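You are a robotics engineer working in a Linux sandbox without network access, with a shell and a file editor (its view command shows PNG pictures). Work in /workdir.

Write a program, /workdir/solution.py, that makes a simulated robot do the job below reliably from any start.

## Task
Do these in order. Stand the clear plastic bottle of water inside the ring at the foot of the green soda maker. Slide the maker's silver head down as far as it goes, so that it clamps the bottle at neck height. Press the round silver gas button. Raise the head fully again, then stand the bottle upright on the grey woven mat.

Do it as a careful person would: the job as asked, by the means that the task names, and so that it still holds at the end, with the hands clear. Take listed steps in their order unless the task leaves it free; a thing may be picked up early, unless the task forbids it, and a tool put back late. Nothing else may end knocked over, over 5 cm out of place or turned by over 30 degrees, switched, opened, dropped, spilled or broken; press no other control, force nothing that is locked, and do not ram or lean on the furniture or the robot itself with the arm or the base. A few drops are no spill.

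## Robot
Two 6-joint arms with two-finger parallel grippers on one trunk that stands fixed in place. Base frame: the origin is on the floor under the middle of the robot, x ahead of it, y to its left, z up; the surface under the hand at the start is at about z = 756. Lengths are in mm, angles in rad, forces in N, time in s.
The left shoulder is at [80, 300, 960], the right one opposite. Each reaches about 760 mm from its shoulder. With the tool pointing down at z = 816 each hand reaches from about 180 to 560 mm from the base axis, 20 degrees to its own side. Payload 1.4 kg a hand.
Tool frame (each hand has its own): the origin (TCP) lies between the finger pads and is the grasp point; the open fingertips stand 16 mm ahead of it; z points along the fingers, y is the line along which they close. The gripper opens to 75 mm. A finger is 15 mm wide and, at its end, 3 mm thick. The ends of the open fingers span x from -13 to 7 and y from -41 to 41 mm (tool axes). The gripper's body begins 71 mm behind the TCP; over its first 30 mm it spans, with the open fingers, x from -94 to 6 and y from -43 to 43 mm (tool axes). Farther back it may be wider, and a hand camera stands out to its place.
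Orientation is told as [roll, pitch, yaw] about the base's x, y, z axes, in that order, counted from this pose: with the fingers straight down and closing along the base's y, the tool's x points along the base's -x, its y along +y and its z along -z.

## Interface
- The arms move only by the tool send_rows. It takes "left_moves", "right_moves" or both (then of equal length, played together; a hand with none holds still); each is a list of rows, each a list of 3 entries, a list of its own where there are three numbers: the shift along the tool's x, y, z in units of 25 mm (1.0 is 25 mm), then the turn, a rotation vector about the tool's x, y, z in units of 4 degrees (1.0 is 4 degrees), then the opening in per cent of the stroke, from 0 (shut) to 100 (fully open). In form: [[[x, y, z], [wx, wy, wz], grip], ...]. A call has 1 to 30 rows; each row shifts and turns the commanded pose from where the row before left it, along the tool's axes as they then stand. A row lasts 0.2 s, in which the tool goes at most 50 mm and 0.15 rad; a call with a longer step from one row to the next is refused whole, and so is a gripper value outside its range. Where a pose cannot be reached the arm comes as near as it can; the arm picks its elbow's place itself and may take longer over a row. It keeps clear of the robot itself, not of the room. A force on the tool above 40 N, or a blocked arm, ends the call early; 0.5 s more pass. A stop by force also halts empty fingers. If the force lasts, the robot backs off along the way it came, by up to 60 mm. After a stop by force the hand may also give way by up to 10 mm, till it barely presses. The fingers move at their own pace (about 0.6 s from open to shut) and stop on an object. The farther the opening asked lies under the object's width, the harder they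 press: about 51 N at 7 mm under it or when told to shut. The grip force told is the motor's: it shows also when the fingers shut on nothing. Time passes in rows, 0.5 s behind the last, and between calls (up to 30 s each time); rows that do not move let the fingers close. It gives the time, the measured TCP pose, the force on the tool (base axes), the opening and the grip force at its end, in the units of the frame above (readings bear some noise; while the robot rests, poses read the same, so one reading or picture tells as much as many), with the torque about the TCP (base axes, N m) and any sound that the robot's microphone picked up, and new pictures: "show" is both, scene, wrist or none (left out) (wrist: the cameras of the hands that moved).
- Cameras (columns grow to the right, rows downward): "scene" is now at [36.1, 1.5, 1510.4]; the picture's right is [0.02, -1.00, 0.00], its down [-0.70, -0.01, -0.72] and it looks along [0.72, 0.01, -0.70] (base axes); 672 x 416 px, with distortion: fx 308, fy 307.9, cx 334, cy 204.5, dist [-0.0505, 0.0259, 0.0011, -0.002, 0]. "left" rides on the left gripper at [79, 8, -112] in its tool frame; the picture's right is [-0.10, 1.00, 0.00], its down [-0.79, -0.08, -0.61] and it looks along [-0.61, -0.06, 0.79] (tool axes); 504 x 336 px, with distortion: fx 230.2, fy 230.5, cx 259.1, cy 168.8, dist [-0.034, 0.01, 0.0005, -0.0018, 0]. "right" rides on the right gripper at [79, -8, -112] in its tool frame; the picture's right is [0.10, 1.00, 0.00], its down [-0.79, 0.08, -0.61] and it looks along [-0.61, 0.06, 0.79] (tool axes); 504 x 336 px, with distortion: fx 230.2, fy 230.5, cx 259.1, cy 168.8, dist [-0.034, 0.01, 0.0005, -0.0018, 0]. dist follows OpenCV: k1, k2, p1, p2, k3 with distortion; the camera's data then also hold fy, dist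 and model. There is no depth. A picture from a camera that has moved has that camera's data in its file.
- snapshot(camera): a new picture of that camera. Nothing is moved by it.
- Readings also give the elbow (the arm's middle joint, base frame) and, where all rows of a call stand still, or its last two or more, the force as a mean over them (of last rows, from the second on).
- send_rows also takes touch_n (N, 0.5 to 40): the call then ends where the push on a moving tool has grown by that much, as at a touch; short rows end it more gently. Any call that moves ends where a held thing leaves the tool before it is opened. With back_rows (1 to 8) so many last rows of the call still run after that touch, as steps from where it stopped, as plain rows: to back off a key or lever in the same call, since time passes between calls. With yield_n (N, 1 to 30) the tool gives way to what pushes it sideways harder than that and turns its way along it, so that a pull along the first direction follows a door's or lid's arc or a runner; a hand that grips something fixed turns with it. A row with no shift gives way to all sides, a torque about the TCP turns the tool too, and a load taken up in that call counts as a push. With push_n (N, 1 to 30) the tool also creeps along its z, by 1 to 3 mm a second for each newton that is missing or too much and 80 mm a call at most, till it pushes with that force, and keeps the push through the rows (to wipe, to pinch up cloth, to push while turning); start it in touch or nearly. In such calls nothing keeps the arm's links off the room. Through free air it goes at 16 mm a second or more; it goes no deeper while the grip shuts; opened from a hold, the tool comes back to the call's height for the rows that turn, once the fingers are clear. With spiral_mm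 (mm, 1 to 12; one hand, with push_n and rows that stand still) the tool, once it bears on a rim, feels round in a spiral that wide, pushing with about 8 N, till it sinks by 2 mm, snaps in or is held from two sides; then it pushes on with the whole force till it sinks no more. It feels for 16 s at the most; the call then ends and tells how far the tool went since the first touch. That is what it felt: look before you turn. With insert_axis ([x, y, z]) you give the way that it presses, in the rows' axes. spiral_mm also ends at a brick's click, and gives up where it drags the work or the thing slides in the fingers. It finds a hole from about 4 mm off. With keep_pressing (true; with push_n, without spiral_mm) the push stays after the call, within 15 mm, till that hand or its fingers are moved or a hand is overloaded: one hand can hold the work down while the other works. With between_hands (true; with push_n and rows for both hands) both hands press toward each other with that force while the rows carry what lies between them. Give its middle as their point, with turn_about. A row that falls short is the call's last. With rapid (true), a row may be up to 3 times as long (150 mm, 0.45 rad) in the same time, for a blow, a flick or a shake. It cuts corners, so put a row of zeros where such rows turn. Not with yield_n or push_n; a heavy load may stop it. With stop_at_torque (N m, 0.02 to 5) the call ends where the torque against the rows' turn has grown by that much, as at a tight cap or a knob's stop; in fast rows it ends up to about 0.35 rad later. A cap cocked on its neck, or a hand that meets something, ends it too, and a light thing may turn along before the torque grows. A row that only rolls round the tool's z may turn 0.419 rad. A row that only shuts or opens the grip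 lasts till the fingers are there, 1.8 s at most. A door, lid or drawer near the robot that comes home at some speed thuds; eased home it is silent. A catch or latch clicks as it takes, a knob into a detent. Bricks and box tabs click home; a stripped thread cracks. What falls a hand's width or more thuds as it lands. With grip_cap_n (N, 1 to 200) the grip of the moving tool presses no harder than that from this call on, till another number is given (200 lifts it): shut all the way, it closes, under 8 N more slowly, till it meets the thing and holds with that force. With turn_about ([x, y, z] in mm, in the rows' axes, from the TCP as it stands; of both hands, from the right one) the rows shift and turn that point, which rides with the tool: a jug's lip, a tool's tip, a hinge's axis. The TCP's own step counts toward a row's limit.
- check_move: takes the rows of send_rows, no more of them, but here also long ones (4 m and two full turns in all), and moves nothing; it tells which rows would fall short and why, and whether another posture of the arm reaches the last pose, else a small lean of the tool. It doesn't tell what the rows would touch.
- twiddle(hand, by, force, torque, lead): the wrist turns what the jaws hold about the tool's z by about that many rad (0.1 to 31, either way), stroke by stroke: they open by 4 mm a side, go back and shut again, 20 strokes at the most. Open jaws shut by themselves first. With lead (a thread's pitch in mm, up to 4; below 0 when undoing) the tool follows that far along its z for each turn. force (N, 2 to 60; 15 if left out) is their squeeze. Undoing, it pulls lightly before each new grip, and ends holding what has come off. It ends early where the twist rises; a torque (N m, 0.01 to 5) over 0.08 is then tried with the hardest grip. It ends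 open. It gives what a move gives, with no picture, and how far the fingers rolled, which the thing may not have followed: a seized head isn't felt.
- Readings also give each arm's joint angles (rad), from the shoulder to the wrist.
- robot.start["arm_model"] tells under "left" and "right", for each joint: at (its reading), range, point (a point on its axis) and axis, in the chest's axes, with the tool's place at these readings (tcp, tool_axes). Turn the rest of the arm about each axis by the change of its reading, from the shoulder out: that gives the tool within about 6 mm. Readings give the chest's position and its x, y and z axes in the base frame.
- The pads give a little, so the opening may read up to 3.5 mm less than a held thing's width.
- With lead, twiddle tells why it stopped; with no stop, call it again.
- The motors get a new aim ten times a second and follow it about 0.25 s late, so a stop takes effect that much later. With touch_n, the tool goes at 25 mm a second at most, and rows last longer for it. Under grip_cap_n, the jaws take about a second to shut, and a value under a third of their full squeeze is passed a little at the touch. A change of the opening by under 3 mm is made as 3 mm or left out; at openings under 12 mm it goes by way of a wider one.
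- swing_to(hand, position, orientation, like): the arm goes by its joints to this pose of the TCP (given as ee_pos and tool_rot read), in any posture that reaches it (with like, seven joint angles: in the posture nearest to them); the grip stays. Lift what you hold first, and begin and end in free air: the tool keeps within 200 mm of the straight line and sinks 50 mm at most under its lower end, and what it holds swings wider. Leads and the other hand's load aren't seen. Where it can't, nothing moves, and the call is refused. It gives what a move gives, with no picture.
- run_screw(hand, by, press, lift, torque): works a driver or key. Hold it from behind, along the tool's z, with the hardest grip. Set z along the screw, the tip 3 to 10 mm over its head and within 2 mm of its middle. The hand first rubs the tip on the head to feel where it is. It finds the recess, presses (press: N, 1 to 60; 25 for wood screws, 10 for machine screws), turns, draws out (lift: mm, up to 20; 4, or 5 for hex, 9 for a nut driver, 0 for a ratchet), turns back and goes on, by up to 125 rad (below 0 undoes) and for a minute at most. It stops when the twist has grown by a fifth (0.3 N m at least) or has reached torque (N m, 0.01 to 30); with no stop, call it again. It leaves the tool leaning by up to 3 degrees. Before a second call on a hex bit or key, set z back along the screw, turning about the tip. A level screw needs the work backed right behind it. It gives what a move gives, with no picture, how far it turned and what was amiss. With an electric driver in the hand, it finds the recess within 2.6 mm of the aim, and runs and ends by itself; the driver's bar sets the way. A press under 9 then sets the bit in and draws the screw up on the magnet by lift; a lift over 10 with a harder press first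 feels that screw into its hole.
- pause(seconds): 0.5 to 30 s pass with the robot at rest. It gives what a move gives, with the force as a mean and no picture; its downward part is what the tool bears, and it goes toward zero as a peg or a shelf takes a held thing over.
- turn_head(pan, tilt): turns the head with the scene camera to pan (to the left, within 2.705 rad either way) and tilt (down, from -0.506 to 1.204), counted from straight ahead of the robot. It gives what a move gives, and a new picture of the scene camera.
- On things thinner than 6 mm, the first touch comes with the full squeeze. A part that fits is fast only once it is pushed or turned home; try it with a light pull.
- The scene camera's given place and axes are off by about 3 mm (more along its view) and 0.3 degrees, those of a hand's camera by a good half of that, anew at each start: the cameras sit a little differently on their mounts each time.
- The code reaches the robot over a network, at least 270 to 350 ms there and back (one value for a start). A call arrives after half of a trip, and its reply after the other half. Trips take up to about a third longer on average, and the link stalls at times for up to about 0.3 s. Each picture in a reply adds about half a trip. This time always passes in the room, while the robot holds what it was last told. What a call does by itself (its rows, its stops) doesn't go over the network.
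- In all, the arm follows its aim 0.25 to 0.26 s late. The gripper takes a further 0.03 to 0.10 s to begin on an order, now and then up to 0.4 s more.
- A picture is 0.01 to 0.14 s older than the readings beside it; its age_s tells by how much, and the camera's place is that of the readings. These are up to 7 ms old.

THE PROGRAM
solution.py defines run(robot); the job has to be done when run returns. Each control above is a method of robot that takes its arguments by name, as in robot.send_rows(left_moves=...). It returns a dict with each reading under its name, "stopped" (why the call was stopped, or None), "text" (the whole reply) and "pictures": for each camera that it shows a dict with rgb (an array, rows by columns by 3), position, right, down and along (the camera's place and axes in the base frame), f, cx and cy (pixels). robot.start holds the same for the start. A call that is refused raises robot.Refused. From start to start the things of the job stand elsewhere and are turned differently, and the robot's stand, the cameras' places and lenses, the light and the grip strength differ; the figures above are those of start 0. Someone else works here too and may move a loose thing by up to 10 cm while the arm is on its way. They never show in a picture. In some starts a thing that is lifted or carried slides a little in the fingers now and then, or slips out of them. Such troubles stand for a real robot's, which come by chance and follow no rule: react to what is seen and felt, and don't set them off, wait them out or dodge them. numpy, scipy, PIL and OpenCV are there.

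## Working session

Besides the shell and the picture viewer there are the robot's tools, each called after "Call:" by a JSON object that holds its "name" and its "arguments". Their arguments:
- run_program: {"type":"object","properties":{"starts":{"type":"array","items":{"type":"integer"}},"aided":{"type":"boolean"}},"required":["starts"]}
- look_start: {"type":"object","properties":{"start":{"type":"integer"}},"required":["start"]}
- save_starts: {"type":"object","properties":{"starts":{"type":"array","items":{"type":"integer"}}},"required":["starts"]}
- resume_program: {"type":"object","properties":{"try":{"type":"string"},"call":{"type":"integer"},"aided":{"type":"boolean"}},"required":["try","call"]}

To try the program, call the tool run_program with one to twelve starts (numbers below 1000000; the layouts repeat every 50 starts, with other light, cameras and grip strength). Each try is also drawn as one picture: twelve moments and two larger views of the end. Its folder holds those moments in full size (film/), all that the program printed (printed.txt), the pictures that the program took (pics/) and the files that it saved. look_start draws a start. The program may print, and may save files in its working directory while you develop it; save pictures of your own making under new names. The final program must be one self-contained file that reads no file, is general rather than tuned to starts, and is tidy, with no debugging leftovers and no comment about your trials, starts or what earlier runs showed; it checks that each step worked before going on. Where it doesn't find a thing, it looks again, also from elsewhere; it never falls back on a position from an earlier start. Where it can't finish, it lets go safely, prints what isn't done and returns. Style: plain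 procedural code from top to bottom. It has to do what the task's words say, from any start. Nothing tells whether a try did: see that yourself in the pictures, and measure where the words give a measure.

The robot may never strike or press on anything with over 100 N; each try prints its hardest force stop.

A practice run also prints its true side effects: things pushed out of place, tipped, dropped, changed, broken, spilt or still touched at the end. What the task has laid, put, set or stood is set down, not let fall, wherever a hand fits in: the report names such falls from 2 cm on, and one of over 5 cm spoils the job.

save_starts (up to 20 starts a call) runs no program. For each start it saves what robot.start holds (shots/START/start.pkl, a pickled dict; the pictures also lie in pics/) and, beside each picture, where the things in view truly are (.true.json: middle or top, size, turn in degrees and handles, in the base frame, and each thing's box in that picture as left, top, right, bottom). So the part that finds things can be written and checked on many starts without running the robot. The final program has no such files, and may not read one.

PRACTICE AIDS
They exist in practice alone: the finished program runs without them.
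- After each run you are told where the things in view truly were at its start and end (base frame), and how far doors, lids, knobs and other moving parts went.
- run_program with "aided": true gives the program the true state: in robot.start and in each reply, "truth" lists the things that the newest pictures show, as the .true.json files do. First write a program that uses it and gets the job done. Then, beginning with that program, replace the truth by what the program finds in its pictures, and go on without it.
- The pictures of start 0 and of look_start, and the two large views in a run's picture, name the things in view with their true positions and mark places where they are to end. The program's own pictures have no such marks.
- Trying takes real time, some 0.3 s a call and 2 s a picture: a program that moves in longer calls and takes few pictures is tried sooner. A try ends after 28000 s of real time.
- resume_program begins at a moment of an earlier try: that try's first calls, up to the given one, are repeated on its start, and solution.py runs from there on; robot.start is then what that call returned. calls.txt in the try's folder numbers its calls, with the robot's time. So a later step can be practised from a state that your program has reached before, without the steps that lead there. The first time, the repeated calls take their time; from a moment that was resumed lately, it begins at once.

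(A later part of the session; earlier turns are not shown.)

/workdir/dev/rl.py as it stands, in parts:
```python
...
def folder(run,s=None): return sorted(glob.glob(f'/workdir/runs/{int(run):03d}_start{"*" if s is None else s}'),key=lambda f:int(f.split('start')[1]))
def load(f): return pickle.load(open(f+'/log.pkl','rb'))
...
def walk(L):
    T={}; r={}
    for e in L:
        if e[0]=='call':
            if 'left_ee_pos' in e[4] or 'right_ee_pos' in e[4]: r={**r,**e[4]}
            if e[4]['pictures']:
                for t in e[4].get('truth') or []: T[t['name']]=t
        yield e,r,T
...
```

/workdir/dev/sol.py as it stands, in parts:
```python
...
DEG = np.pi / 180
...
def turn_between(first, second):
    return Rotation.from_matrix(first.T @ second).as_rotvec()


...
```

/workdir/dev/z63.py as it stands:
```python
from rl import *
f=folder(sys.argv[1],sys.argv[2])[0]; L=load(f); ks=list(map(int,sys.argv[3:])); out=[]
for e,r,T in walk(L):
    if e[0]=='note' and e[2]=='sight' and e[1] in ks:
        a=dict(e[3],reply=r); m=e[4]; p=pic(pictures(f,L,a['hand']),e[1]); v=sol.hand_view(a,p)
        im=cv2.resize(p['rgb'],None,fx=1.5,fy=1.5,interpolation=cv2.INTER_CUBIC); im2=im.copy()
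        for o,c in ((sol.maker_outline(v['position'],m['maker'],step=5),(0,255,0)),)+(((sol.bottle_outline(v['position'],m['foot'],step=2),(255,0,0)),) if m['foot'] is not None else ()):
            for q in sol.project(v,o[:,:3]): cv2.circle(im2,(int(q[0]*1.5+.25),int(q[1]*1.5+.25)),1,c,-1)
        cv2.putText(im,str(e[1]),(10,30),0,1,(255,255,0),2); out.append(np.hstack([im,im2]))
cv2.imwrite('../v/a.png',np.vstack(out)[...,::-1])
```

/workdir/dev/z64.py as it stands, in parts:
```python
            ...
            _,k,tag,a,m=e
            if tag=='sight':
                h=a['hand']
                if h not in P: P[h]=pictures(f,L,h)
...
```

```bash
cd /workdir; sed -n 340,660p src/d_job.py; cat build.py; cat src/z_dbg.py
```

```text
def touch_down(arm, spot, azimuth, under_head=False):
    """Lower the held bottle onto a spot and hand its weight over. The robot may stop the arm at the touch."""
    pose = holding_pose(arm, spot, azimuth, under_head)
    with contextlib.suppress(RuntimeError):
        move(arm, *pose, step=5)
    if not holds_bottle(arm):
        raise RuntimeError("the bottle has left the fingers")
    move(arm, *pose, load=0.0)


def let_go(arm, distance):
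    """Slacken the arm, open the fingers and draw back. Opening can shift the robot's command, so it is set anew."""
    resting = joints_for(arm, *read_pose(arm))
    play((arm, [resting] * 2))
    start_from(arm, resting)
    set_grip(arm, 100)
    arm["hold"] = None
    back_off(arm, distance)
    swing(arm, arm["want"])


def ring_error(arm, world, seated=False):
    """Where the head camera sees the held bottle's foot: from the ring's middle, and from where it was held to be."""
    picture, (foot, axis) = look(world), held_bottle(arm)
    field = edge_field(picture)
    maker, score = fit_maker(picture, field, world["maker"], 3)
    z = SEAT + BOTTLE[0][1] * np.linalg.norm(axis[:2]) if seated else foot[2]
    seen, _, bottle_score = fit_bottle(picture, field, np.r_[foot[:2], z], 8, 0.02, axis, 195)
    note("ring", arm, maker=maker, score=score, seen=seen, axis=_, held=(foot, axis), bscore=bottle_score)  #DBG
    if score < 0.25 or bottle_score < 0.25:
        raise RuntimeError("the bottle or the ring is not where it should be")
    world["maker"] = maker
    return (seen - maker["seat"]) * [1, 1, 0], (seen - foot) * [1, 1, 0]


def hover_over(arm, world, offset, azimuth, within):
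    """Bring the bottle's foot over a point near the ring's middle, by what the head camera sees.
    If the maker gives way, the fingers have met its head, and the neck leans farther back."""
    under_head, hold = np.linalg.norm(offset) < 70, arm["hold"]
    for _ in range(4):
        seat = world["maker"]["seat"]
        bear(arm, seat + offset + UP * HOVER, azimuth, under_head, within=min(within, 3))
        error, surprise = ring_error(arm, world)
        hold["foot"] = hold["foot"] + surprise @ true_pose(arm)[1]
        if under_head and (world["maker"]["seat"] - seat) @ heading(azimuth) > 1.5:
            if hold["nudges"] == 2:
                raise RuntimeError("the hand keeps pushing the maker")
            hold.update(lean=hold["lean"] + 2 * DEG, nudges=hold["nudges"] + 1)
        elif np.linalg.norm(error - offset) < within:
            return


def recover(arm, world):
    """After trouble: set down the bottle if it is still held, and draw the hand back and up."""
    if arm["parked"] or "maker" not in world:
        return
    maker, rotation = world["maker"], wanted_pose(arm)[1]
    azimuth = azimuth_of(rotation)
    if arm["hold"] is not None:
        world["bottle"] = held_bottle(arm)[0]
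        if holds_bottle(arm) and np.linalg.norm(from_foot(maker, world["bottle"])) < FOOT_BERTH - 15:
            with contextlib.suppress(RuntimeError):
                bear(arm, np.r_[world["bottle"][:2], SEAT + HOVER], azimuth, True, 5)
                lift_out(arm, maker, plan_route(arm, maker, maker["seat"], azimuth, maker["seat"], azimuth)[1], azimuth)
        if holds_bottle(arm):
            world["bottle"] = standing_at(maker, held_bottle(arm)[0])
            with contextlib.suppress(RuntimeError):
                touch_down(arm, world["bottle"], azimuth, world["bottle"][2] == SEAT)
        let_go(arm, 40)
    back_off(arm, 80 if crowding(maker, wanted_pose(arm)[0], azimuth) else 0)
    withdraw(arm)
    if not arm["sighted"]:
        arm.update(shift=np.zeros(3), turn=np.eye(3))
    arm["sighted"] = False


# ---------------------------------------------------------------- the job's steps

def survey(arms, world):
    """Find the maker and the bottle. How large the maker looks tells the head camera's true height."""
    for arm in arms:
        park(arm)
    maker = look_for(world, "the soda maker", lambda picture: find_maker(picture, 0))
    picture = look_toward(world, maker["seat"])
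    outline = maker_outline(picture["position"], maker)
    shift = fit_outline(picture, edge_field(picture), outline, maker["seat"], [7, 4, 5, 0, 0, 0.03], 10000)[0]
    note("eye", None, shift=shift)  #DBG
    world["eye_rise"] -= shift[2]
    world["maker"] = dict(maker, seat=maker["seat"] + shift * [1, 1, 0])
    world["bottle"] = look_for(world, "the bottle", find_bottle, maker["seat"])


def stands_in_ring(world):
    maker, picture = track_maker(world), look(world)
    foot, axis, score = fit_bottle(picture, edge_field(picture), maker["seat"], 6, 0.04)
    note("seated", None, foot=foot, axis=axis, score=score, maker=maker)  #DBG
    world["bottle"] = foot
    return score > 0.25 and np.linalg.norm(foot - maker["seat"]) < 10 and axis[2] > np.cos(2.2 * DEG)


def bottle_into_ring(arms, world):
    """Carry the bottle by its neck to a gate, lift it over the ring, and stand it in the middle."""
    maker, foot = track_maker(world), track_bottle(world)
    if np.linalg.norm(foot - maker["seat"]) < 10 and stands_in_ring(world):
        return
    arm, = best_arm(arms, maker, lambda arm: plan_carrying(arm, maker, foot, *plan_entering(arm, maker), maker["seat"]))
    azimuth = take_bottle(arms, arm, world)

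    if world["bottle"][2] != SEAT:
        maker = track_maker(world)
        taken, azimuth = azimuth, plan_entering(arm, maker, arm["hold"]["dip"] - arm["hold"]["lean"])[1]
        gate = plan_route(arm, maker, foot, taken, maker["seat"], azimuth)[2]
        note("gate", arm, gate=gate, azimuth=azimuth / DEG)  #DBG
        carry(arm, maker, gate, azimuth)
        bear(arm, gate + UP * HOVER, azimuth, within=10)
        check_hold(arm, hand_picture(arm))
        hover_over(arm, world, gate - maker["seat"], azimuth, 10)
    offset = np.zeros(3)
    for _ in range(3):
        hover_over(arm, world, offset, azimuth, 2)
        touch_down(arm, world["maker"]["seat"] + offset, azimuth, True)
        error = ring_error(arm, world, True)[0]
        if np.linalg.norm(error) < 4.5:
            break
        offset = np.clip(offset - 0.6 * error, -6, 6)
        hanging = held_bottle(arm)[0][2] - SEAT - 5
        if hanging > 3:
            arm["hold"]["foot"] = arm["hold"]["foot"] - UP * hanging @ true_pose(arm)[1]
    let_go(arm, 110)
    if not stands_in_ring(world):
        raise RuntimeError("the bottle doesn't stand within the ring")
    sight(arm, hand_picture(arm), world["maker"])


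def lower_head(arms, world):
    """Push the head's top down with shut fingertips, as far as it goes."""
    maker = track_maker(world)
    if maker["drop"] == HEAD_TRAVEL:
        return
    top = on_maker(maker, 10, 0, HEAD[5] - maker["drop"] + TIP_BELOW_TCP)
    plan = functools.partial(best_approach, maker=maker, point=top, dip=12 * DEG, back=60, shove=-23, slant=60)
    arm, azimuth, dip = best_arm(arms, maker, plan)
    above = np.r_[top[:2], SEAT + HEAD[5] + 40]
    travel(arms, arm, above, aim(azimuth, dip))
    set_grip(arm, 0)
    arm["clicked"] = False
    move(arm, top, aim(azimuth, dip), step=10)
    if push(arm, -1, HEAD_TRAVEL - maker["drop"], 12):
        world["maker"] = dict(maker, drop=HEAD_TRAVEL)
    move(arm, above, aim(azimuth, dip))
    back_off(arm, 110)
    if track_maker(world)["drop"] < HEAD_TRAVEL:
        raise RuntimeError("the head is not all the way down")


def plan_press(arm, maker):
    above = on_maker(maker, BUTTON[0] - 15, 0, BUTTON[5] + TIP_BELOW_TCP + BUTTON_BERTH)
    return best_approach(arm, maker, above, 12 * DEG, 90, leeway=45, lower=10)


def press_button(arms, world):
    """Press the button with shut fingertips, and listen for its click."""
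    maker = track_maker(world)
    arm, azimuth, dip = best_arm(arms, maker, lambda arm: plan_press(arm, maker))
    rotation = aim(azimuth, dip)
    button = on_maker(maker, BUTTON[0], 0, BUTTON[5] + TIP_BELOW_TCP) - 16 * heading(azimuth)
    above = button + UP * BUTTON_BERTH
    stand_off = above - 90 * heading(azimuth)
    travel(arms, arm, stand_off, rotation)
    set_grip(arm, 0)
    move(arm, stand_off, rotation)
    move(arm, above, rotation, step=15)
    settle(arm, 3)
    arm["clicked"] = False
    with contextlib.suppress(RuntimeError):
        move(arm, button, step=6)
        move(arm, button, load=-6)
    note("pressed", arm, clicked=arm["clicked"], stop=arm["reply"]["stopped"])  #DBG
    push(arm, -1, 25, 15)
    move(arm, above, rotation, load=0.0, step=12)
    back_off(arm, 200 if np.cos(azimuth - maker["yaw"]) < 0.9 else 120)
    if not arm["clicked"]:
        raise RuntimeError("the gas button didn't click")


def steady_maker(arms, arm, maker):
    """Lay shut fingertips on the maker's foot, behind the ring or else before it. Tells whether they reach there."""
    for x, slant in ((49, 55), (-41, 35)):
        tip = on_maker(maker, x, -41 * arm["side"], 3)
        cost, azimuth, dip = best_approach(arm, maker, tip, 35 * DEG, 70, shove=-18, roll=np.pi / 2,
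                                           slant=slant, leeway=15, lower=10)
        note("plan", arm, cost=cost, rest=[azimuth / DEG, dip / DEG])  #DBG
        if cost < 8:
            break
    else:
        return False
    rotation, looking = (aim(azimuth, angle, arm["side"] * np.pi / 2) for angle in (dip, 18 * DEG))
    position = tip - 16 * rotation[:, 2]
    lookout = np.r_[(position - 125 * heading(azimuth))[:2], SEAT + NECK], looking
    face_maker(arms, arm, maker)
    travel(arms, arm, *lookout)
    set_grip(arm, 0)
    home_in(arm, *lookout, 14, maker)
    move(arm, position + UP * 40 - 80 * heading(azimuth), rotation)
    move(arm, position + UP * 20, rotation, step=12)
    settle(arm, 3)
    move(arm, position, rotation, step=6)
    return True


def plan_fork(arm, maker):
    point = on_maker(maker, 33, -26 * arm["side"], (HEAD[4] + HEAD[5]) / 2 - maker["drop"])
    return *best_approach(arm, maker, point, -5 * DEG, 110, shove=30, roll=np.pi / 2, slant=55, leeway=10), point


def raise_head(arms, world):
    """One hand's open jaws, one above the other, fork the head's side next to the bottle's neck.
    The other hand holds the maker down, which would tip otherwise."""
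    maker = track_maker(world)
    if maker["drop"] == 0:
        return
    arm, azimuth, dip, fork = best_arm(arms, maker, lambda arm: plan_fork(arm, maker))
    rotation = aim(azimuth, dip, arm["side"] * np.pi / 2)
    helpers = [other for other in arms if other is not arm and steady_maker(arms, other, maker)]
    travel([arm] if helpers else arms, arm, fork - 110 * heading(azimuth), rotation)
    set_grip(arm, 100)
    home_in(arm, fork - 110 * heading(azimuth), rotation, 14, maker)
    home_in(arm, fork - 65 * heading(azimuth), rotation, 8, maker)
    move(arm, fork, rotation, step=10)
    settle(arm, 3)
    note("forked", arm, shot=True)  #DBG
    arm["clicked"] = False
    move(arm, fork + UP * 15, step=6)
    if push(arm, 1, maker["drop"], 18, helpers):
        world["maker"] = dict(maker, drop=0)
    risen = maker["drop"] if arm["clicked"] else min(true_pose(arm)[0][2] - 15 - fork[2], maker["drop"])
    move(arm, fork + UP * (risen + 3), rotation)
    back_off(arm, 120)
    for helper in helpers:
        move(helper, wanted_pose(helper)[0] + UP * 55, step=12)
        back_off(helper, 110)
        withdraw(helper)
    if track_maker(world)["drop"] > 0:
        raise RuntimeError("the head is not all the way up")


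def plan_setting(arm, maker, mat):
    """The cost, azimuth and place of the best spot for this arm: near the mat's middle, and clear of the trunk."""
    spots, depths = mat
    best = np.inf, 0.0, spots[0]
    for spot, depth in zip(spots[::37], depths[::37]):
        neck = spot + UP * (NECK + HOVER)
        radial = np.arctan2(*(spot - arm["shoulder"])[1::-1])
        off_middle = max(0, 120 - depth) / 12 + np.linalg.norm(spot - spots.mean(0)) / 40
        if spot[0] > 245 and off_middle < best[0]:
            for azimuth in radial + arm["side"] * np.array([0, 15, 30]) * DEG:
                cost = off_middle + crowding(maker, neck, azimuth)
                cost += strain(arm, neck, aim(azimuth, -4 * DEG), BOTTLE_WEIGHT)
                if cost < best[0]:
                    best = cost, azimuth, spot
    return best


def bottle_onto_mat(arms, world):
    """Carry the bottle by its neck out of the ring and low over the table, and stand it on the mat."""
    for arm in arms:
        park(arm)
    mat = look_for(world, "the mat", find_mat)
    mat = look_for(world, "the mat", find_mat, mat[0].mean(0))
    maker, foot = track_maker(world), track_bottle(world)
    if foot[2] == TABLE and on_mat(world, foot):
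        return
    arm, = best_arm(arms, maker, lambda arm: plan_carrying(arm, maker, foot, *plan_setting(arm, maker, mat)))
    _, azimuth, spot = plan_setting(arm, maker, mat)
    taken = take_bottle(arms, arm, world)
    if foot[2] == SEAT:
        lift_out(arm, maker, plan_route(arm, maker, foot, taken, spot, azimuth)[1], taken)
    check_hold(arm, hand_picture(arm))
    note("spot", arm, spot=spot, azimuth=azimuth / DEG)  #DBG
    carry(arm, maker, spot, azimuth)
    check_hold(arm, hand_picture(arm))
    bear(arm, spot + UP * (HOVER - 3), azimuth)
    touch_down(arm, spot, azimuth)
    note("down", arm, shot=True)  #DBG
    let_go(arm, 70)
    world["bottle"] = spot
    withdraw(arm)
    if not on_mat(world, track_bottle(world)):
        raise RuntimeError("the bottle doesn't stand on the mat")


def run(robot):
    arms = [new_arm(robot, "right", 1), new_arm(robot, "left", -1)]
    world = dict(robot=robot, eye_rise=0.0)
    steps = [(survey, "find the soda maker and the bottle"),
             (bottle_into_ring, "stand the bottle in the ring"),
             (lower_head, "slide the head down"),
             (press_button, "press the gas button"),
             (raise_head, "raise the head"),
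             (bottle_onto_mat, "stand the bottle on the mat")]
    for number, (step, name) in enumerate(steps):
        for _ in range(5):
            try:
                note("step", None, name=name)  #DBG
                step(arms, world)
                break
            except (RuntimeError, robot.Refused) as trouble:
                print(f"Trouble, trying to {name}: {trouble}")
                note("trouble", None, text=str(trouble))  #DBG
                for arm in arms + arms:
                    try:
                        recover(arm, world)
                    except (RuntimeError, robot.Refused) as trouble:
                        print(f"Trouble, drawing the {arm['hand']} hand back: {trouble}")
        else:
            print("Not done:", "; ".join(name for _, name in steps[number:]))
            return
    print("Done: the water is fizzed and the bottle stands on the mat.")
import sys,re
src=''.join(open(f'/workdir/src/{n}.py').read() for n in ('a_head','b_see','c_arm','d_job'))
src=re.sub(r'(?m)^ *print\(.*#DBG\n','',src)
if 'final' in sys.argv: out=re.sub(r'(?m)^.*#DBG\n','',src)
else: out=src+open('/workdir/src/z_dbg.py').read()
if 'noshot' in sys.argv: out=out.replace('    if shot:\n','    if False:\n')
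if 'ring' in sys.argv: out=out.replace('in enumerate(steps):','in enumerate(steps[:2]):')
if 'probe' in sys.argv: out+=open('/workdir/src/z_probe.py').read()
open('/workdir/solution.py','w').write(out)
open('/workdir/dev/sol.py','w').write(re.sub(r'(?m)^.*#DBG\n','',src))
print(len(out.split('\n')),'lines')


import pickle, copy, time, traceback
LOG = []
CALL = [0]
ROBOT = []


def note(tag, arm, shot=False, **more):
    if shot:
        ROBOT[0].snapshot(camera="scene")
    state = arm and {k: copy.deepcopy(v) for k, v in arm.items() if k not in ("robot", "reply")}
    LOG.append(("note", CALL[0], tag, state, copy.deepcopy(more)))


class Spy:
    def __init__(self, robot):
        self.r, self.start, self.Refused = robot, robot.start, robot.Refused
        self.keep("start", {}, robot.start)

    def keep(self, name, args, reply):
        slim = dict(reply, pictures={k: {a: b for a, b in v.items() if a != "rgb"} for k, v in (reply.get("pictures") or {}).items()})
        LOG.append(("call", CALL[0], name, args, slim))

    def __getattr__(self, name):
        def call(**args):
            CALL[0] += 1
            t0, c0 = time.time(), time.process_time()
            reply = getattr(self.r, name)(**args)
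            self.keep(name, args, dict(reply, wall=(t0, time.time(), c0)))
            return reply
        return call


real_run = run


def run(robot):
    ROBOT.append(Spy(robot))
    try:
        real_run(ROBOT[0])
    finally:
        pickle.dump(LOG, open("log.pkl", "wb"))
```

```bash
cd /workdir/dev; cat rl.py; ls ../runs; python - <<'E'
import re
s=open('z64.py').read()
s=s.replace("if tag=='sight':\n","if tag=='sight' and 'ok' not in m: last[a['hand']]=a['shift'],a['turn']\n            elif tag=='sight':\n")
open('z64.py','w').write(s)
E
time python z64.py
```

```text
import pickle,sys,glob,json,cv2,numpy as np
import sol
from sol import DEG,UP
np.set_printoptions(precision=1,suppress=True,linewidth=220)
def folder(run,s=None): return sorted(glob.glob(f'/workdir/runs/{int(run):03d}_start{"*" if s is None else s}'),key=lambda f:int(f.split('start')[1]))
def load(f): return pickle.load(open(f+'/log.pkl','rb'))
def pictures(f,L,cam):
    """call number -> picture with rgb"""
    fs=sorted(glob.glob(f'{f}/pics/*_{cam}.png')); cs=[e for e in L if e[0]=='call' and cam in e[4]['pictures']]
    return {e[1]:(e[4]['pictures'][cam],p) for e,p in zip(cs,fs)}
def pic(P,k):
    k=max(i for i in P if i<=k); c,p=P[k]; return dict(c,rgb=cv2.imread(p)[...,::-1].copy())
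def walk(L):
    T={}; r={}
    for e in L:
        if e[0]=='call':
            if 'left_ee_pos' in e[4] or 'right_ee_pos' in e[4]: r={**r,**e[4]}
            if e[4]['pictures']:
                for t in e[4].get('truth') or []: T[t['name']]=t
        yield e,r,T
def fmt(v):
    if isinstance(v,dict) and 'seat' in v: return f"{v['seat'][:2]}/{v['yaw']/DEG:.1f}/{v['drop']:.0f}"
    if isinstance(v,tuple): return '('+' '.join(fmt(x) for x in v)+')'
    if isinstance(v,np.ndarray): return str(v) if abs(np.linalg.norm(v)-1)>1e-3 else 'ax'+str(v[:2]/DEG)
    if isinstance(v,(float,np.floating)): return f'{v:.2f}'
    return str(v)[:90]
def show(f,tags=None,lo=0,hi=9999):
    for e,r,T in walk(load(f)):
        if e[0]!='note' or not lo<=e[1]<=hi or (tags and e[2] not in tags) or (not tags and e[2]=='play'): continue
        _,k,tag,a,more=e; o=[k,f"{r['time_s']:.0f}s",tag]
        if a:
            a=dict(a,reply=r); p,R=sol.read_pose(a); wp,wR=sol.pose_at(a,a['want']); h=a['hand']
            o+=[h[0].upper(),(p+a['shift']).round()]
            if tag=='play': o+=['dp',p-wp,'dR',sol.turn_between(wR,R)/DEG,f"ld{a['load']:.1f}",'F',r[h+'_ft_force'],'w',r[h+'_width'],(r['stopped'] or '')[:40]]
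            if tag=='sight': o+=['sh',a['shift'].round(),'tn',sol.turn_between(np.eye(3),a['turn'])/DEG]
        o+=[f'{n}={fmt(v)}' for n,v in more.items() if not(tag=='sight' and n in('maker','foot'))]
        b=T.get('soda bottle'); s=T.get('soda maker bottle seat')
        if tag in('ring','seated','taken','hold','bottle','mat') and b and s: o+=['|TRUE b-s',np.array(b['centre'])[:2]-s['top'][:2],'tilt',b['tilt'],'z',b['foot_top_z'][0]]
        if tag=='maker' and s: o+=['|TRUE',s['top'],s['yaw']+90,T.get('soda maker head',{}).get('now')]
        print(*o)
if __name__=='__main__':
    a=sys.argv; show(folder(a[1],a[2])[0],a[3].split(',') if len(a)>3 and a[3]!='-' else None,*map(int,a[4:]))
002_start1
005_start0
006_start0
007_start0
008_start0
009_start0
010_start0
011_start0
012_start1
012_start11
012_start17
012_start2
012_start29
012_start3
012_start32
012_start36
012_start42
012_start45
012_start8
012_start9
013_start0
014_start0
014_start3
015_start3
016_start3
017_start3
018_start3
019_start51
019_start52
019_start54
019_start55
019_start56
019_start57
019_start58
019_start59
019_start60
019_start61
019_start62
019_start63
020_start3
020_start53
020_start54
020_start55
020_start59
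020_start60
020_start62
020_start63
020_start64
020_start65
020_start66
020_start68
021_start51
021_start52
021_start54
021_start55
021_start56
021_start57
021_start58
021_start59
021_start60
021_start61
021_start62
021_start82
022_start17
023_start103
023_start56
023_start61
023_start67
023_start71
023_start82
023_start85
023_start90
023_start92
023_start93
023_start95
023_start98
024_start85
025_start95
026_start104
026_start105
026_start106
026_start107
026_start108
026_start109
026_start110
026_start111
026_start112
026_start113
026_start114
026_start115
027_start116
027_start117
027_start118
027_start119
027_start120
027_start121
027_start122
027_start123
027_start165
027_start167
027_start217
027_start267
028_start124
028_start125
028_start126
028_start127
028_start142
028_start145
028_start152
028_start164
028_start317
028_start367
028_start417
028_start467
029_start11
029_start29
029_start3
029_start36
029_start51
029_start54
029_start57
029_start9
030_start109
030_start115
030_start128
030_start129
030_start130
030_start131
030_start132
030_start133
030_start134
030_start135
030_start29
030_start517
031_start123
031_start129
031_start130
031_start37
031_start38
031_start39
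031_start41
031_start44
031_start46
031_start47
031_start49
031_start79
032_start79
033_start101
033_start140
033_start143
033_start148
033_start150
033_start153
033_start162
033_start179
033_start192
033_start195
033_start229
033_start567
034_start104467
034_start18455
034_start215148
034_start26107
034_start33913
034_start41866
034_start52020
034_start60724
034_start71231
034_start7302
034_start80335
034_start90479
035_start300103
035_start310254
035_start320306
035_start330458
035_start340509
035_start350660
035_start360711
035_start370862
035_start380914
035_start391065
035_start401118
035_start411269
036_start104467
036_start300103
036_start330458
036_start340509
036_start360711
036_start370862
036_start391065
036_start401118
036_start41866
036_start71231
036_start7302
036_start90479
037_start370862
038_start153
038_start195
038_start300103
038_start360711
038_start370862
038_start38
038_start39
038_start401118
038_start47
038_start49
038_start567
038_start90479
039_start370862
039_start39
039_start401118
039_start47
040_start420012
040_start430018
040_start440029
040_start450017
040_start460045
040_start470042
040_start480001
040_start490036
040_start500002
040_start510014
040_start520032
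040_start530011
276 447
both [0.16 0.21 0.22 0.24 0.25 0.29 0.32 0.38] 
bottle [0.16 0.2  0.22 0.26 0.3  0.35 0.41 0.52] 
maker [0.31 0.32 0.34 0.35 0.38 0.42 0.45 0.49]
030_start29 20 r was True ok True 0.25 0.26 [10. -1.  1.] [ 0. -2.  0.]
030_start29 53 r was True ok True 0.25 0.27 [11.  3.  1.] [ 0. -2. -0.]
030_start132 18 r was True ok True 0.30 0.22 [-2. -8. -9.] [-1. -2.  1.]
031_start44 19 r was True ok True 0.27 0.25 [ -3. -13.  -5.] [-0. -0.  1.]
031_start123 22 r was True ok True 0.26 0.25 [-3. -4. -2.] [ 0.  1. -0.]
036_start90479 134 l was True ok True 0.22 0.23 [-10.  -3.  -4.] [ 0. -0.  2.]
036_start90479 136 l was True ok True 0.25 0.45 [ -1.  -1. -22.] [-0. -2.  1.]
036_start90479 220 l was True ok False 0.16 0.16 [-4. -7. -1.] [1. 3. 1.]
036_start90479 222 l was False ok True 0.42 0.44 [-17.   2.  14.] [  4.   5. -12.]
040_start510014 19 r was True ok False 0.26 0.20 [ 5. -4. -4.] [ 3. -1.  0.]
040_start510014 21 r was False ok True 0.27 0.23 [-5. 17. 14.] [ 2.  2. -3.]
040_start510014 23 r was True ok True 0.23 0.23 [-8. 11.  6.] [ 0. -0. -1.]
040_start510014 39 r was True ok False 0.24 0.17 [ 6. 14.  9.] [ 6. -0.  0.]
040_start510014 41 r was False ok True 0.24 0.22 [ 0. 20. 13.] [ 6.  1. -2.]
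040_start510014 43 r was True ok True 0.22 0.23 [-12.  10.  -2.] [ 0. -1. -2.]
040_start510014 59 r was True ok False 0.26 0.20 [-11.   4.  10.] [ 1.  0. -0.]
040_start510014 61 r was False ok True 0.28 0.22 [-10.  10.  13.] [ 1.  1. -2.]
040_start510014 63 r was True ok True 0.24 0.25 [-7. 17. 11.] [-0.  1. -2.]
real	0m1.045s
user	0m1.055s
sys	0m0.123s
```

```bash
cd /workdir/dev; python z63.py 40 510014 19 21 23; python rl.py 40 510014 sight,plan,trouble,ring,bottle,taken,hold,gate | cut -c1-230
```

```text
11 22s bottle foot=[ 388.3 -153.8  756.5] score=0.52
11 22s plan R [ 328. -577. 1303.] cost=2.54 rest=[]
14 27s sight R [ 421. -110. 1112.] sh [ -3.  -3. -12.] tn [-3.5 -0.6 -1.1] score=0.40 bscore=0 ok=True
14 27s plan R [ 421. -110. 1112.] cost=2.80 rest=[]
17 33s bottle foot=[ 388.3 -153.8  756.5] score=0.52
19 36s sight R [ 352. -219.  963.] sh [  2.  -7. -16.] tn [-0.5 -1.6 -0.8] score=0.26 bscore=0.20 ok=False
21 39s sight R [ 341. -197.  980.] sh [-9. 15.  2.] tn [-1.5  0.9 -4.4] score=0.27 bscore=0.23 ok=True
23 43s sight R [ 338. -202.  973.] sh [-16.  26.   9.] tn [-1.1  0.7 -5.8] score=0.23 bscore=0.23 ok=True
23 43s trouble text=the hand's camera can't confirm where the hand is
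29 55s bottle foot=[ 388.4 -153.8  756.5] score=0.52
29 55s plan R [ 312. -551. 1314.] cost=2.72 rest=[]
32 61s sight R [ 430. -138. 1113.] sh [-9. -1. -3.] tn [-5.8  0.7 -2.3] score=0.34 bscore=0 ok=True
34 64s sight R [ 418. -110. 1118.] sh [-13.  -1.  -5.] tn [-7.3  1.2 -3. ] score=0.33 bscore=0 ok=True
34 64s plan R [ 418. -110. 1118.] cost=4.52 rest=[]
37 69s bottle foot=[ 388.3 -153.8  756.5] score=0.52
39 72s sight R [ 350. -199.  975.] sh [-7. 13.  4.] tn [-1.5  0.7 -3. ] score=0.24 bscore=0.17 ok=False
41 75s sight R [ 344. -194.  979.] sh [-13.  18.   8.] tn [-1.6  2.  -5.3] score=0.24 bscore=0.22 ok=True
43 78s sight R [ 334. -204.  964.] sh [-25.  29.   6.] tn [-1.4  1.  -7.4] score=0.22 bscore=0.23 ok=True
43 78s trouble text=the hand's camera can't confirm where the hand is
49 91s bottle foot=[ 388.3 -153.8  756.5] score=0.52
49 91s plan R [ 304. -548. 1310.] cost=2.07 rest=[]
52 96s sight R [ 438. -136. 1115.] sh [-7.  1. -4.] tn [-5.4  0.5 -2.6] score=0.35 bscore=0 ok=True
54 99s sight R [ 429. -109. 1115.] sh [  0.   2. -11.] tn [-2.4 -0.4 -2.3] score=0.40 bscore=0 ok=True
54 99s plan R [ 429. -109. 1115.] cost=2.85 rest=[]
57 104s bottle foot=[ 388.3 -153.8  756.5] score=0.52
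59 107s sight R [ 333. -210.  976.] sh [-11.   6.  -1.] tn [-1.1 -0.1 -2.7] score=0.26 bscore=0.20 ok=False
61 110s sight R [ 335. -204.  979.] sh [-10.  12.   2.] tn [-1.1  0.8 -4.5] score=0.28 bscore=0.22 ok=True
63 113s sight R [ 340. -195.  979.] sh [-17.  30.  13.] tn [-1.6  1.6 -6.4] score=0.24 bscore=0.25 ok=True
63 113s trouble text=the hand's camera can't confirm where the hand is
69 125s bottle foot=[ 388.4 -153.8  756.5] score=0.51
69 125s plan L [ 328.  576. 1304.] cost=2.87 rest=[]
72 131s sight L [ 415.   73. 1134.] sh [-6. -3.  8.] tn [-1.1 -2.7 -0.9] score=0.49 bscore=0 ok=True
72 131s plan L [ 415.   73. 1134.] cost=2.93 rest=[]
75 137s bottle foot=None score=0.12
77 141s sight L [ 312. -129.  958.] sh [-11.   3.  -1.] tn [-0.4 -1.7 -2.1] score=0.28 bscore=0.39 ok=True
78 141s bottle foot=[ 389.2 -154.   756.5] score=0.36
80 145s sight L [ 363. -150.  967.] sh [-11.   1.  -2.] tn [-0.3 -2.3 -1.7] score=0.31 bscore=0.43 ok=True
82 149s taken L [ 386. -155.  969.]
85 154s hold L [ 387. -153.  987.] slid=[1.1 2.1 1.1] turned=[-0.7  0.1  0. ] score=0.32
86 156s gate L [ 387. -153.  987.] gate=[467.1 114.7 776.5] azimuth=-70.31
89 165s hold L [ 466.  115. 1006.] slid=[ 2.4  0.9 -3. ] turned=[0.8 1.1 0. ] score=0.37
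91 168s ring L [ 466.  116. 1006.] maker=[514.5 -17.3]/-0.1/0 score=0.54 seen=[485.3 111.1 790.7] axis=ax[-0.  -1.7] held=([465.9 114.5 790.7] ax[ 0.2 -0.1]) bscore=0.24
91 168s trouble text=the bottle or the ring is not where it should be
103 190s bottle foot=[469.2 121.  756.5] score=0.22
103 190s plan L [ 315.  577. 1299.] cost=1.44 rest=[]
106 198s sight L [ 418.   78. 1138.] sh [-14.   6.   8.] tn [-0.3 -2.1 -2.1] score=0.45 bscore=0 ok=True
106 198s plan L [ 418.   78. 1138.] cost=1.81 rest=[]
109 203s bottle foot=None score=0.23
111 207s sight L [419. 173. 959.] sh [-11.   6.   1.] tn [-0.6 -3.3 -1.5] score=0.33 bscore=0.39 ok=True
112 207s bottle foot=None score=0.20
114 211s sight L [452. 140. 969.] sh [-11.   8.   1.] tn [-1.3 -2.7 -1.9] score=0.28 bscore=0.39 ok=True
116 216s taken L [467. 122. 969.]
118 219s hold L [466. 123. 986.] slid=[ 2.7 -1.1  3.6] turned=[-0.9  0.9  0. ] score=0.33
119 221s gate L [466. 122. 986.] gate=[478.7 118.  776.5] azimuth=-75.17
122 228s hold L [ 477.  120. 1002.] slid=[ 1.7 -1.6  3.5] turned=[-0.2  0.8  0. ] score=0.35
124 230s ring L [ 478.  121. 1005.] maker=[514.5 -17.4]/-0.1/0 score=0.54 seen=[489.  110.2 790. ] axis=ax[-0.1 -0.9] held=([478.5 118.2 790. ] ax[ 0. -0.]) bscore=0.27
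126 233s ring L [ 468.  129. 1003.] maker=[514.5 -17.4]/-0.1/0 score=0.54 seen=[502.1 111.5 787.6] axis=ax[ 0.4 -0.9] held=([477.7 118.7 787.6] ax[ 0.3 -0. ]) bscore=0.27
128 236s ring L [ 443.  137. 1004.] maker=[514.5 -17.3]/-0.1/0 score=0.54 seen=[507.2 111.9 788.6] axis=ax[ 0.6 -0.8] held=([477.3 118.9 788.6] ax[ 0.4 -0.1]) bscore=0.21
128 236s trouble text=the bottle or the ring is not where it should be
```

View /workdir/v/a.png

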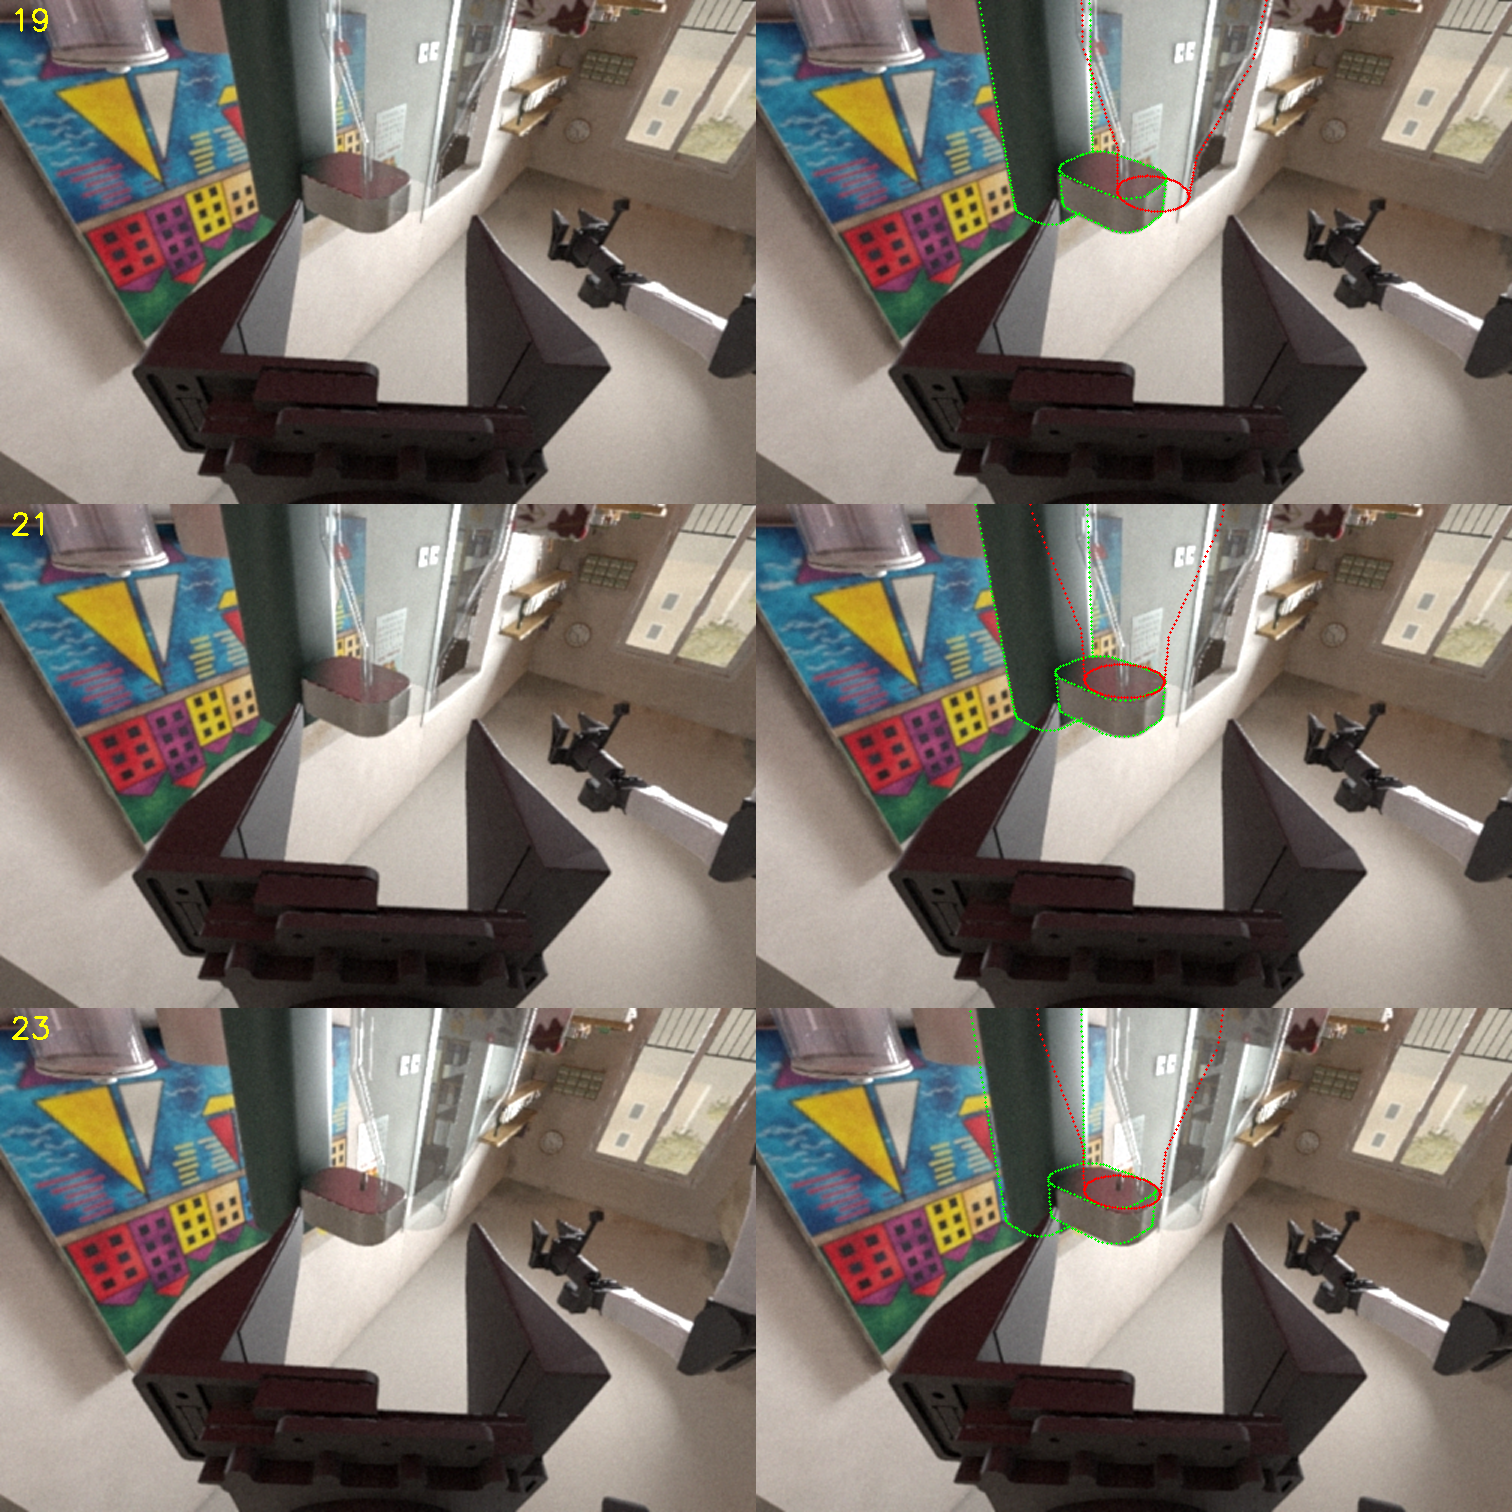

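```bash
cd /workdir/dev; cat > z65.py <<'E'
from rl import *
R=[]
for run in range(26,60):
    for f in folder(run):
        if not os.path.exists(f+'/log.pkl') if (os:=__import__('os')) else 0: continue
        L=load(f); S={}
        for e,r,T in walk(L):
            if e[0]!='note': continue
            _,k,tag,a,m=e
            if tag=='sight' and m.get('ok',True): S.setdefault(a['hand'],[]).append((k,a['shift'],a['turn'],m['foot'] is not None,m['score'],m['bscore']))
            if tag=='taken':
                s=S[a['hand']]; b=[]
                while s and s[-1][3]: b.append(s.pop())
                if not s: continue
                p=s[-1]; fin=b[0]; first=b[-1]
                R.append((f.split('/')[-1],k,T.get('x'),np.linalg.norm(fin[1]),np.linalg.norm(fin[1]-p[1]),np.linalg.norm(sol.turn_between(p[2],fin[2]))/DEG,len(b),np.linalg.norm(fin[1]-first[1]),k<100,fin[1],p[1]))
                S[a['hand']]=[]
q=[10,50,75,90,95,98,100]
for first in (True,False):
    X=[r for r in R if r[8]==first]; print(len(X))
    for i,n in ((3,'abs'),(4,'from maker-only'),(5,'turn'),(6,'n'),(7,'from first bottle')): print(n,np.percentile([r[i] for r in X],q))
for r in R:
    if r[3]>27 or r[4]>20: print(r[:2],np.array(r[3:8]),r[9],r[10])
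E
python z65.py; python rl.py 36 90479 sight,plan,trouble,taken,step | cut -c1-200
```

```text
134
abs [ 6.5 13.4 17.3 25.8 39.8 56.1 58.6]
from maker-only [ 3.   6.3  9.9 11.6 12.9 14.1 16.5]
turn [1.1 2.  2.6 3.5 4.  4.2 4.6]
n [2. 2. 2. 2. 3. 3. 4.]
from first bottle [ 1.2  2.8  4.5  6.3  6.8  8.  15.8]
107
abs [ 6.4 15.4 22.  29.  33.6 38.7 61.6]
from maker-only [ 3.3  6.9 10.2 13.  14.7 18.8 29.8]
turn [ 1.1  1.7  2.6  3.4  4.2  5.  13.5]
n [1. 1. 2. 2. 2. 3. 3.]
from first bottle [ 0.   0.   2.1  4.4  5.7  7.  23.2]
('026_start111', 137) [29.5  1.6  1.6  1.   0. ] [ 22.8  -2.8 -18.5] [ 22.2  -2.3 -17.1]
('027_start117', 105) [36.8 10.3  1.4  2.   3.5] [ 21.9  -3.9 -29.3] [ 15.1  -0.2 -22.5]
('027_start117', 138) [38.7 15.   5.1  2.   7. ] [ 24.7  -6.2 -29.2] [ 15.5   2.9 -21.8]
('027_start123', 171) [38.3 21.9  4.9  3.   7.1] [ 18.7   9.6 -32.1] [ 10.2   0.8 -13.9]
('027_start123', 209) [29.5 10.9  2.1  2.   3.1] [ 13.3   8.2 -25.1] [  2.5   6.2 -25.6]
('027_start167', 83) [28.8  8.5  1.1  2.   4.1] [ 13.8   2.3 -25.2] [ 16.5   9.5 -21.3]
('027_start167', 115) [29.8  7.5  4.2  2.   5.4] [ 15.8  -1.4 -25.2] [ 15.2   6.1 -25.5]
('027_start217', 77) [33.5  9.   1.8  2.   5.4] [ 15.7 -11.9 -27.1] [ 10.7  -4.5 -27.1]
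('027_start217', 129) [28.9  7.   2.8  2.   2.6] [ 15.4  -6.9 -23.4] [ 10.6  -2.2 -24.9]
('030_start29', 26) [58.6 10.6  1.5  2.   4.8] [ 41.9   1.7 -41. ] [ 32.4   6.  -38.8]
('030_start29', 60) [58.1 10.   1.5  2.   4.1] [ 41.6   3.3 -40.4] [ 31.7   3.8 -39.2]
('030_start29', 136) [61.6 13.4  1.3  2.   4.6] [ 42.8   3.2 -44.2] [ 30.3   4.8 -39.5]
('030_start129', 28) [57.3 16.5  3.1  3.   7. ] [ 31.   -8.2 -47.5] [ 20.6   3.  -41.2]
('030_start129', 84) [55.5 12.9  2.3  2.   6.3] [ 31.4  -6.3 -45.4] [ 21.5   1.7 -43.4]
('030_start129', 115) [54.8  9.4  1.8  2.   6.1] [ 29.6  -5.9 -45.8] [ 22.3  -0.4 -43.7]
('030_start135', 125) [34.3 10.4  1.1  2.   1.7] [ 26.1  -0.2 -22.3] [ 28.1  -0.8 -12.1]
('031_start123', 172) [29.1  5.8  1.9  1.   0. ] [ 19.6   4.7 -21.1] [ 17.9   2.6 -16. ]
('031_start129', 27) [51.5  5.4  1.4  2.   2. ] [ 33.6  -5.1 -38.7] [ 29.7  -1.9 -40.5]
('036_start90479', 26) [52.8  9.8  1.8  2.   6.6] [ 38.9   2.5 -35.6] [ 29.5   4.5 -37.6]
('036_start90479', 83) [53.8  5.2  1.8  2.   4.1] [ 41.2   5.9 -34.1] [ 37.6   5.8 -37.9]
('036_start90479', 143) [32.1 29.8  4.2  3.  23.2] [  4.2   1.4 -31.8] [15.7  3.4 -4.4]
('036_start360711', 27) [31.   9.9  2.7  2.   2.5] [ 26.3   4.2 -15.8] [ 17.4   7.2 -12.7]
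('038_start360711', 26) [31.3  8.7  2.3  2.   2. ] [ 27.    4.5 -15.1] [ 19.3   8.  -13.4]
0 0s step name=find the soda maker and the bottle
9 17s step name=stand the bottle in the ring
11 22s plan R [ 329. -577. 1304.] cost=1.20 rest=[]
14 28s sight R [ 510. -205. 1092.] sh [ 31.   5. -34.] tn [0.5 9.6 1.5] score=0.43 bscore=0 ok=True
16 31s sight R [ 478. -208. 1116.] sh [ 30.   4. -38.] tn [-0.2 10.5  1.8] score=0.42 bscore=0 ok=True
16 31s plan R [ 478. -208. 1116.] cost=8.41 rest=[]
21 39s sight R [ 413. -201.  973.] sh [ 41.   7. -31.] tn [0.8 8.5 1.8] score=0.29 bscore=0.34 ok=True
24 43s sight R [ 425. -168.  965.] sh [ 39.   3. -36.] tn [-0.5  8.6  1.7] score=0.23 bscore=0.33 ok=True
26 48s taken R [ 438. -143.  969.] |TRUE b-s [-131.  -24.] tilt 0 z 757.0
48 90s trouble text=the arm is blocked
66 127s step name=stand the bottle in the ring
68 131s plan R [ 370. -576. 1267.] cost=13.44 rest=[]
71 136s sight R [ 478. -207. 1122.] sh [ 38.   6. -38.] tn [0.4 9.4 1.6] score=0.45 bscore=0 ok=True
71 136s plan R [ 478. -207. 1122.] cost=14.40 rest=[]
76 146s sight R [ 466. -283.  974.] sh [ 43.   5. -31.] tn [2.9 8.2 2.3] score=0.33 bscore=0.30 ok=True
79 149s sight R [ 490. -247.  966.] sh [ 41.   6. -34.] tn [1.9 8.5 2. ] score=0.32 bscore=0.37 ok=True
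83 157s taken R [ 507. -229.  968.] |TRUE b-s [ -64. -109.] tilt 0 z 757.0
99 188s trouble text=the arm is blocked
115 218s step name=stand the bottle in the ring
119 225s plan L [ 329.  577. 1301.] cost=8.02 rest=[]
122 234s sight L [ 480.   -5. 1115.] sh [ 5. 18. -9.] tn [ 4.  -0.3 -1.3] score=0.49 bscore=0 ok=True
124 237s sight L [ 477.  -27. 1115.] sh [  7.  15. -11.] tn [ 3.9 -0.9 -1.1] score=0.49 bscore=0 ok=True
124 237s plan L [ 477.  -27. 1115.] cost=8.82 rest=[]
129 247s sight L [560. -33. 992.] sh [16.  4. -4.] tn [1.6 0.2 0.1] score=0.48 bscore=0 ok=True
131 249s sight L [549. -23. 976.] sh [16.  3. -4.] tn [1.6 0.2 0.2] score=0.47 bscore=0 ok=True
134 253s sight L [ 543. -112.  981.] sh [ 6.  1. -9.] tn [ 1.6 -0.3  2.4] score=0.22 bscore=0.23 ok=True
136 256s sight L [ 551. -112.  963.] sh [  5.  -0. -31.] tn [ 1.6 -2.4  3.1] score=0.25 bscore=0.45 ok=True
138 258s sight L [ 552. -109.  977.] sh [  4.   1. -32.] tn [ 0.6 -3.3  2.1] score=0.26 bscore=0.49 ok=True
143 267s taken L [ 557. -134.  982.] |TRUE b-s [-8. -9.] tilt 7 z 776.0
190 352s trouble text=the arm is blocked
208 390s step name=stand the bottle in the ring
210 394s plan L [ 334.  579. 1271.] cost=28.96 rest=[]
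213 402s sight L [ 490.  -40. 1128.] sh [ 31.  15. -23.] tn [-4.5 -4.3 11.4] score=0.35 bscore=0 ok=True
215 405s sight L [ 466.  -60. 1124.] sh [ 31.   9. -25.] tn [-3.7 -6.2 12.4] score=0.31 bscore=0 ok=True
215 405s plan L [ 466.  -60. 1124.] cost=15.77 rest=[]
220 414s sight L [507.  70. 967.] sh [ 27.   2. -26.] tn [-3.5 -3.3 13. ] score=0.16 bscore=0.16 ok=False
222 417s sight L [494.  80. 982.] sh [ 15.  12. -11.] tn [ 0.4 -1.   0.1] score=0.42 bscore=0.44 ok=True
224 421s sight L [513.  75. 967.] sh [ 16.  11. -12.] tn [ 0.9 -0.9  0.5] score=0.40 bscore=0.39 ok=True
227 425s sight L [533.  29. 968.] sh [ 17.   8. -12.] tn [ 1.  -1.2  0.7] score=0.41 bscore=0.48 ok=True
230 431s taken L [542.  12. 968.] |TRUE b-s [-21. 148.] tilt 1 z 758.0
248 466s trouble text=the bottle or the ring is not where it should be
265 501s step name=stand the bottle in the ring
267 505s plan L [ 347.  585. 1290.] cost=18.17 rest=[]
270 512s sight L [ 451.  -54. 1126.] sh [ 11.  21. -12.] tn [ 3.6 -1.3 -3.7] score=0.50 bscore=0 ok=True
270 512s plan L [ 451.  -54. 1126.] cost=17.59 rest=[]
275 523s sight L [ 355. -135.  969.] sh [ 10.   5. -10.] tn [ 5.4 -1.   1. ] score=0.38 bscore=0.50 ok=True
277 526s sight L [ 356. -116.  963.] sh [  9.   9. -13.] tn [ 5.8 -0.9  0.5] score=0.36 bscore=0.43 ok=True
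280 530s sight L [ 408. -135.  972.] sh [ 12.   6. -10.] tn [ 5.1 -0.7  1. ] score=0.34 bscore=0.52 ok=True
283 536s taken L [ 425. -138.  969.] |TRUE b-s [-136.    4.] tilt 0 z 757.0
314 588s sight L [ 432. -143.  996.] sh [10.  3. -5.] tn [5.1 2.  1.8] score=0.37 bscore=0 ok=True
```

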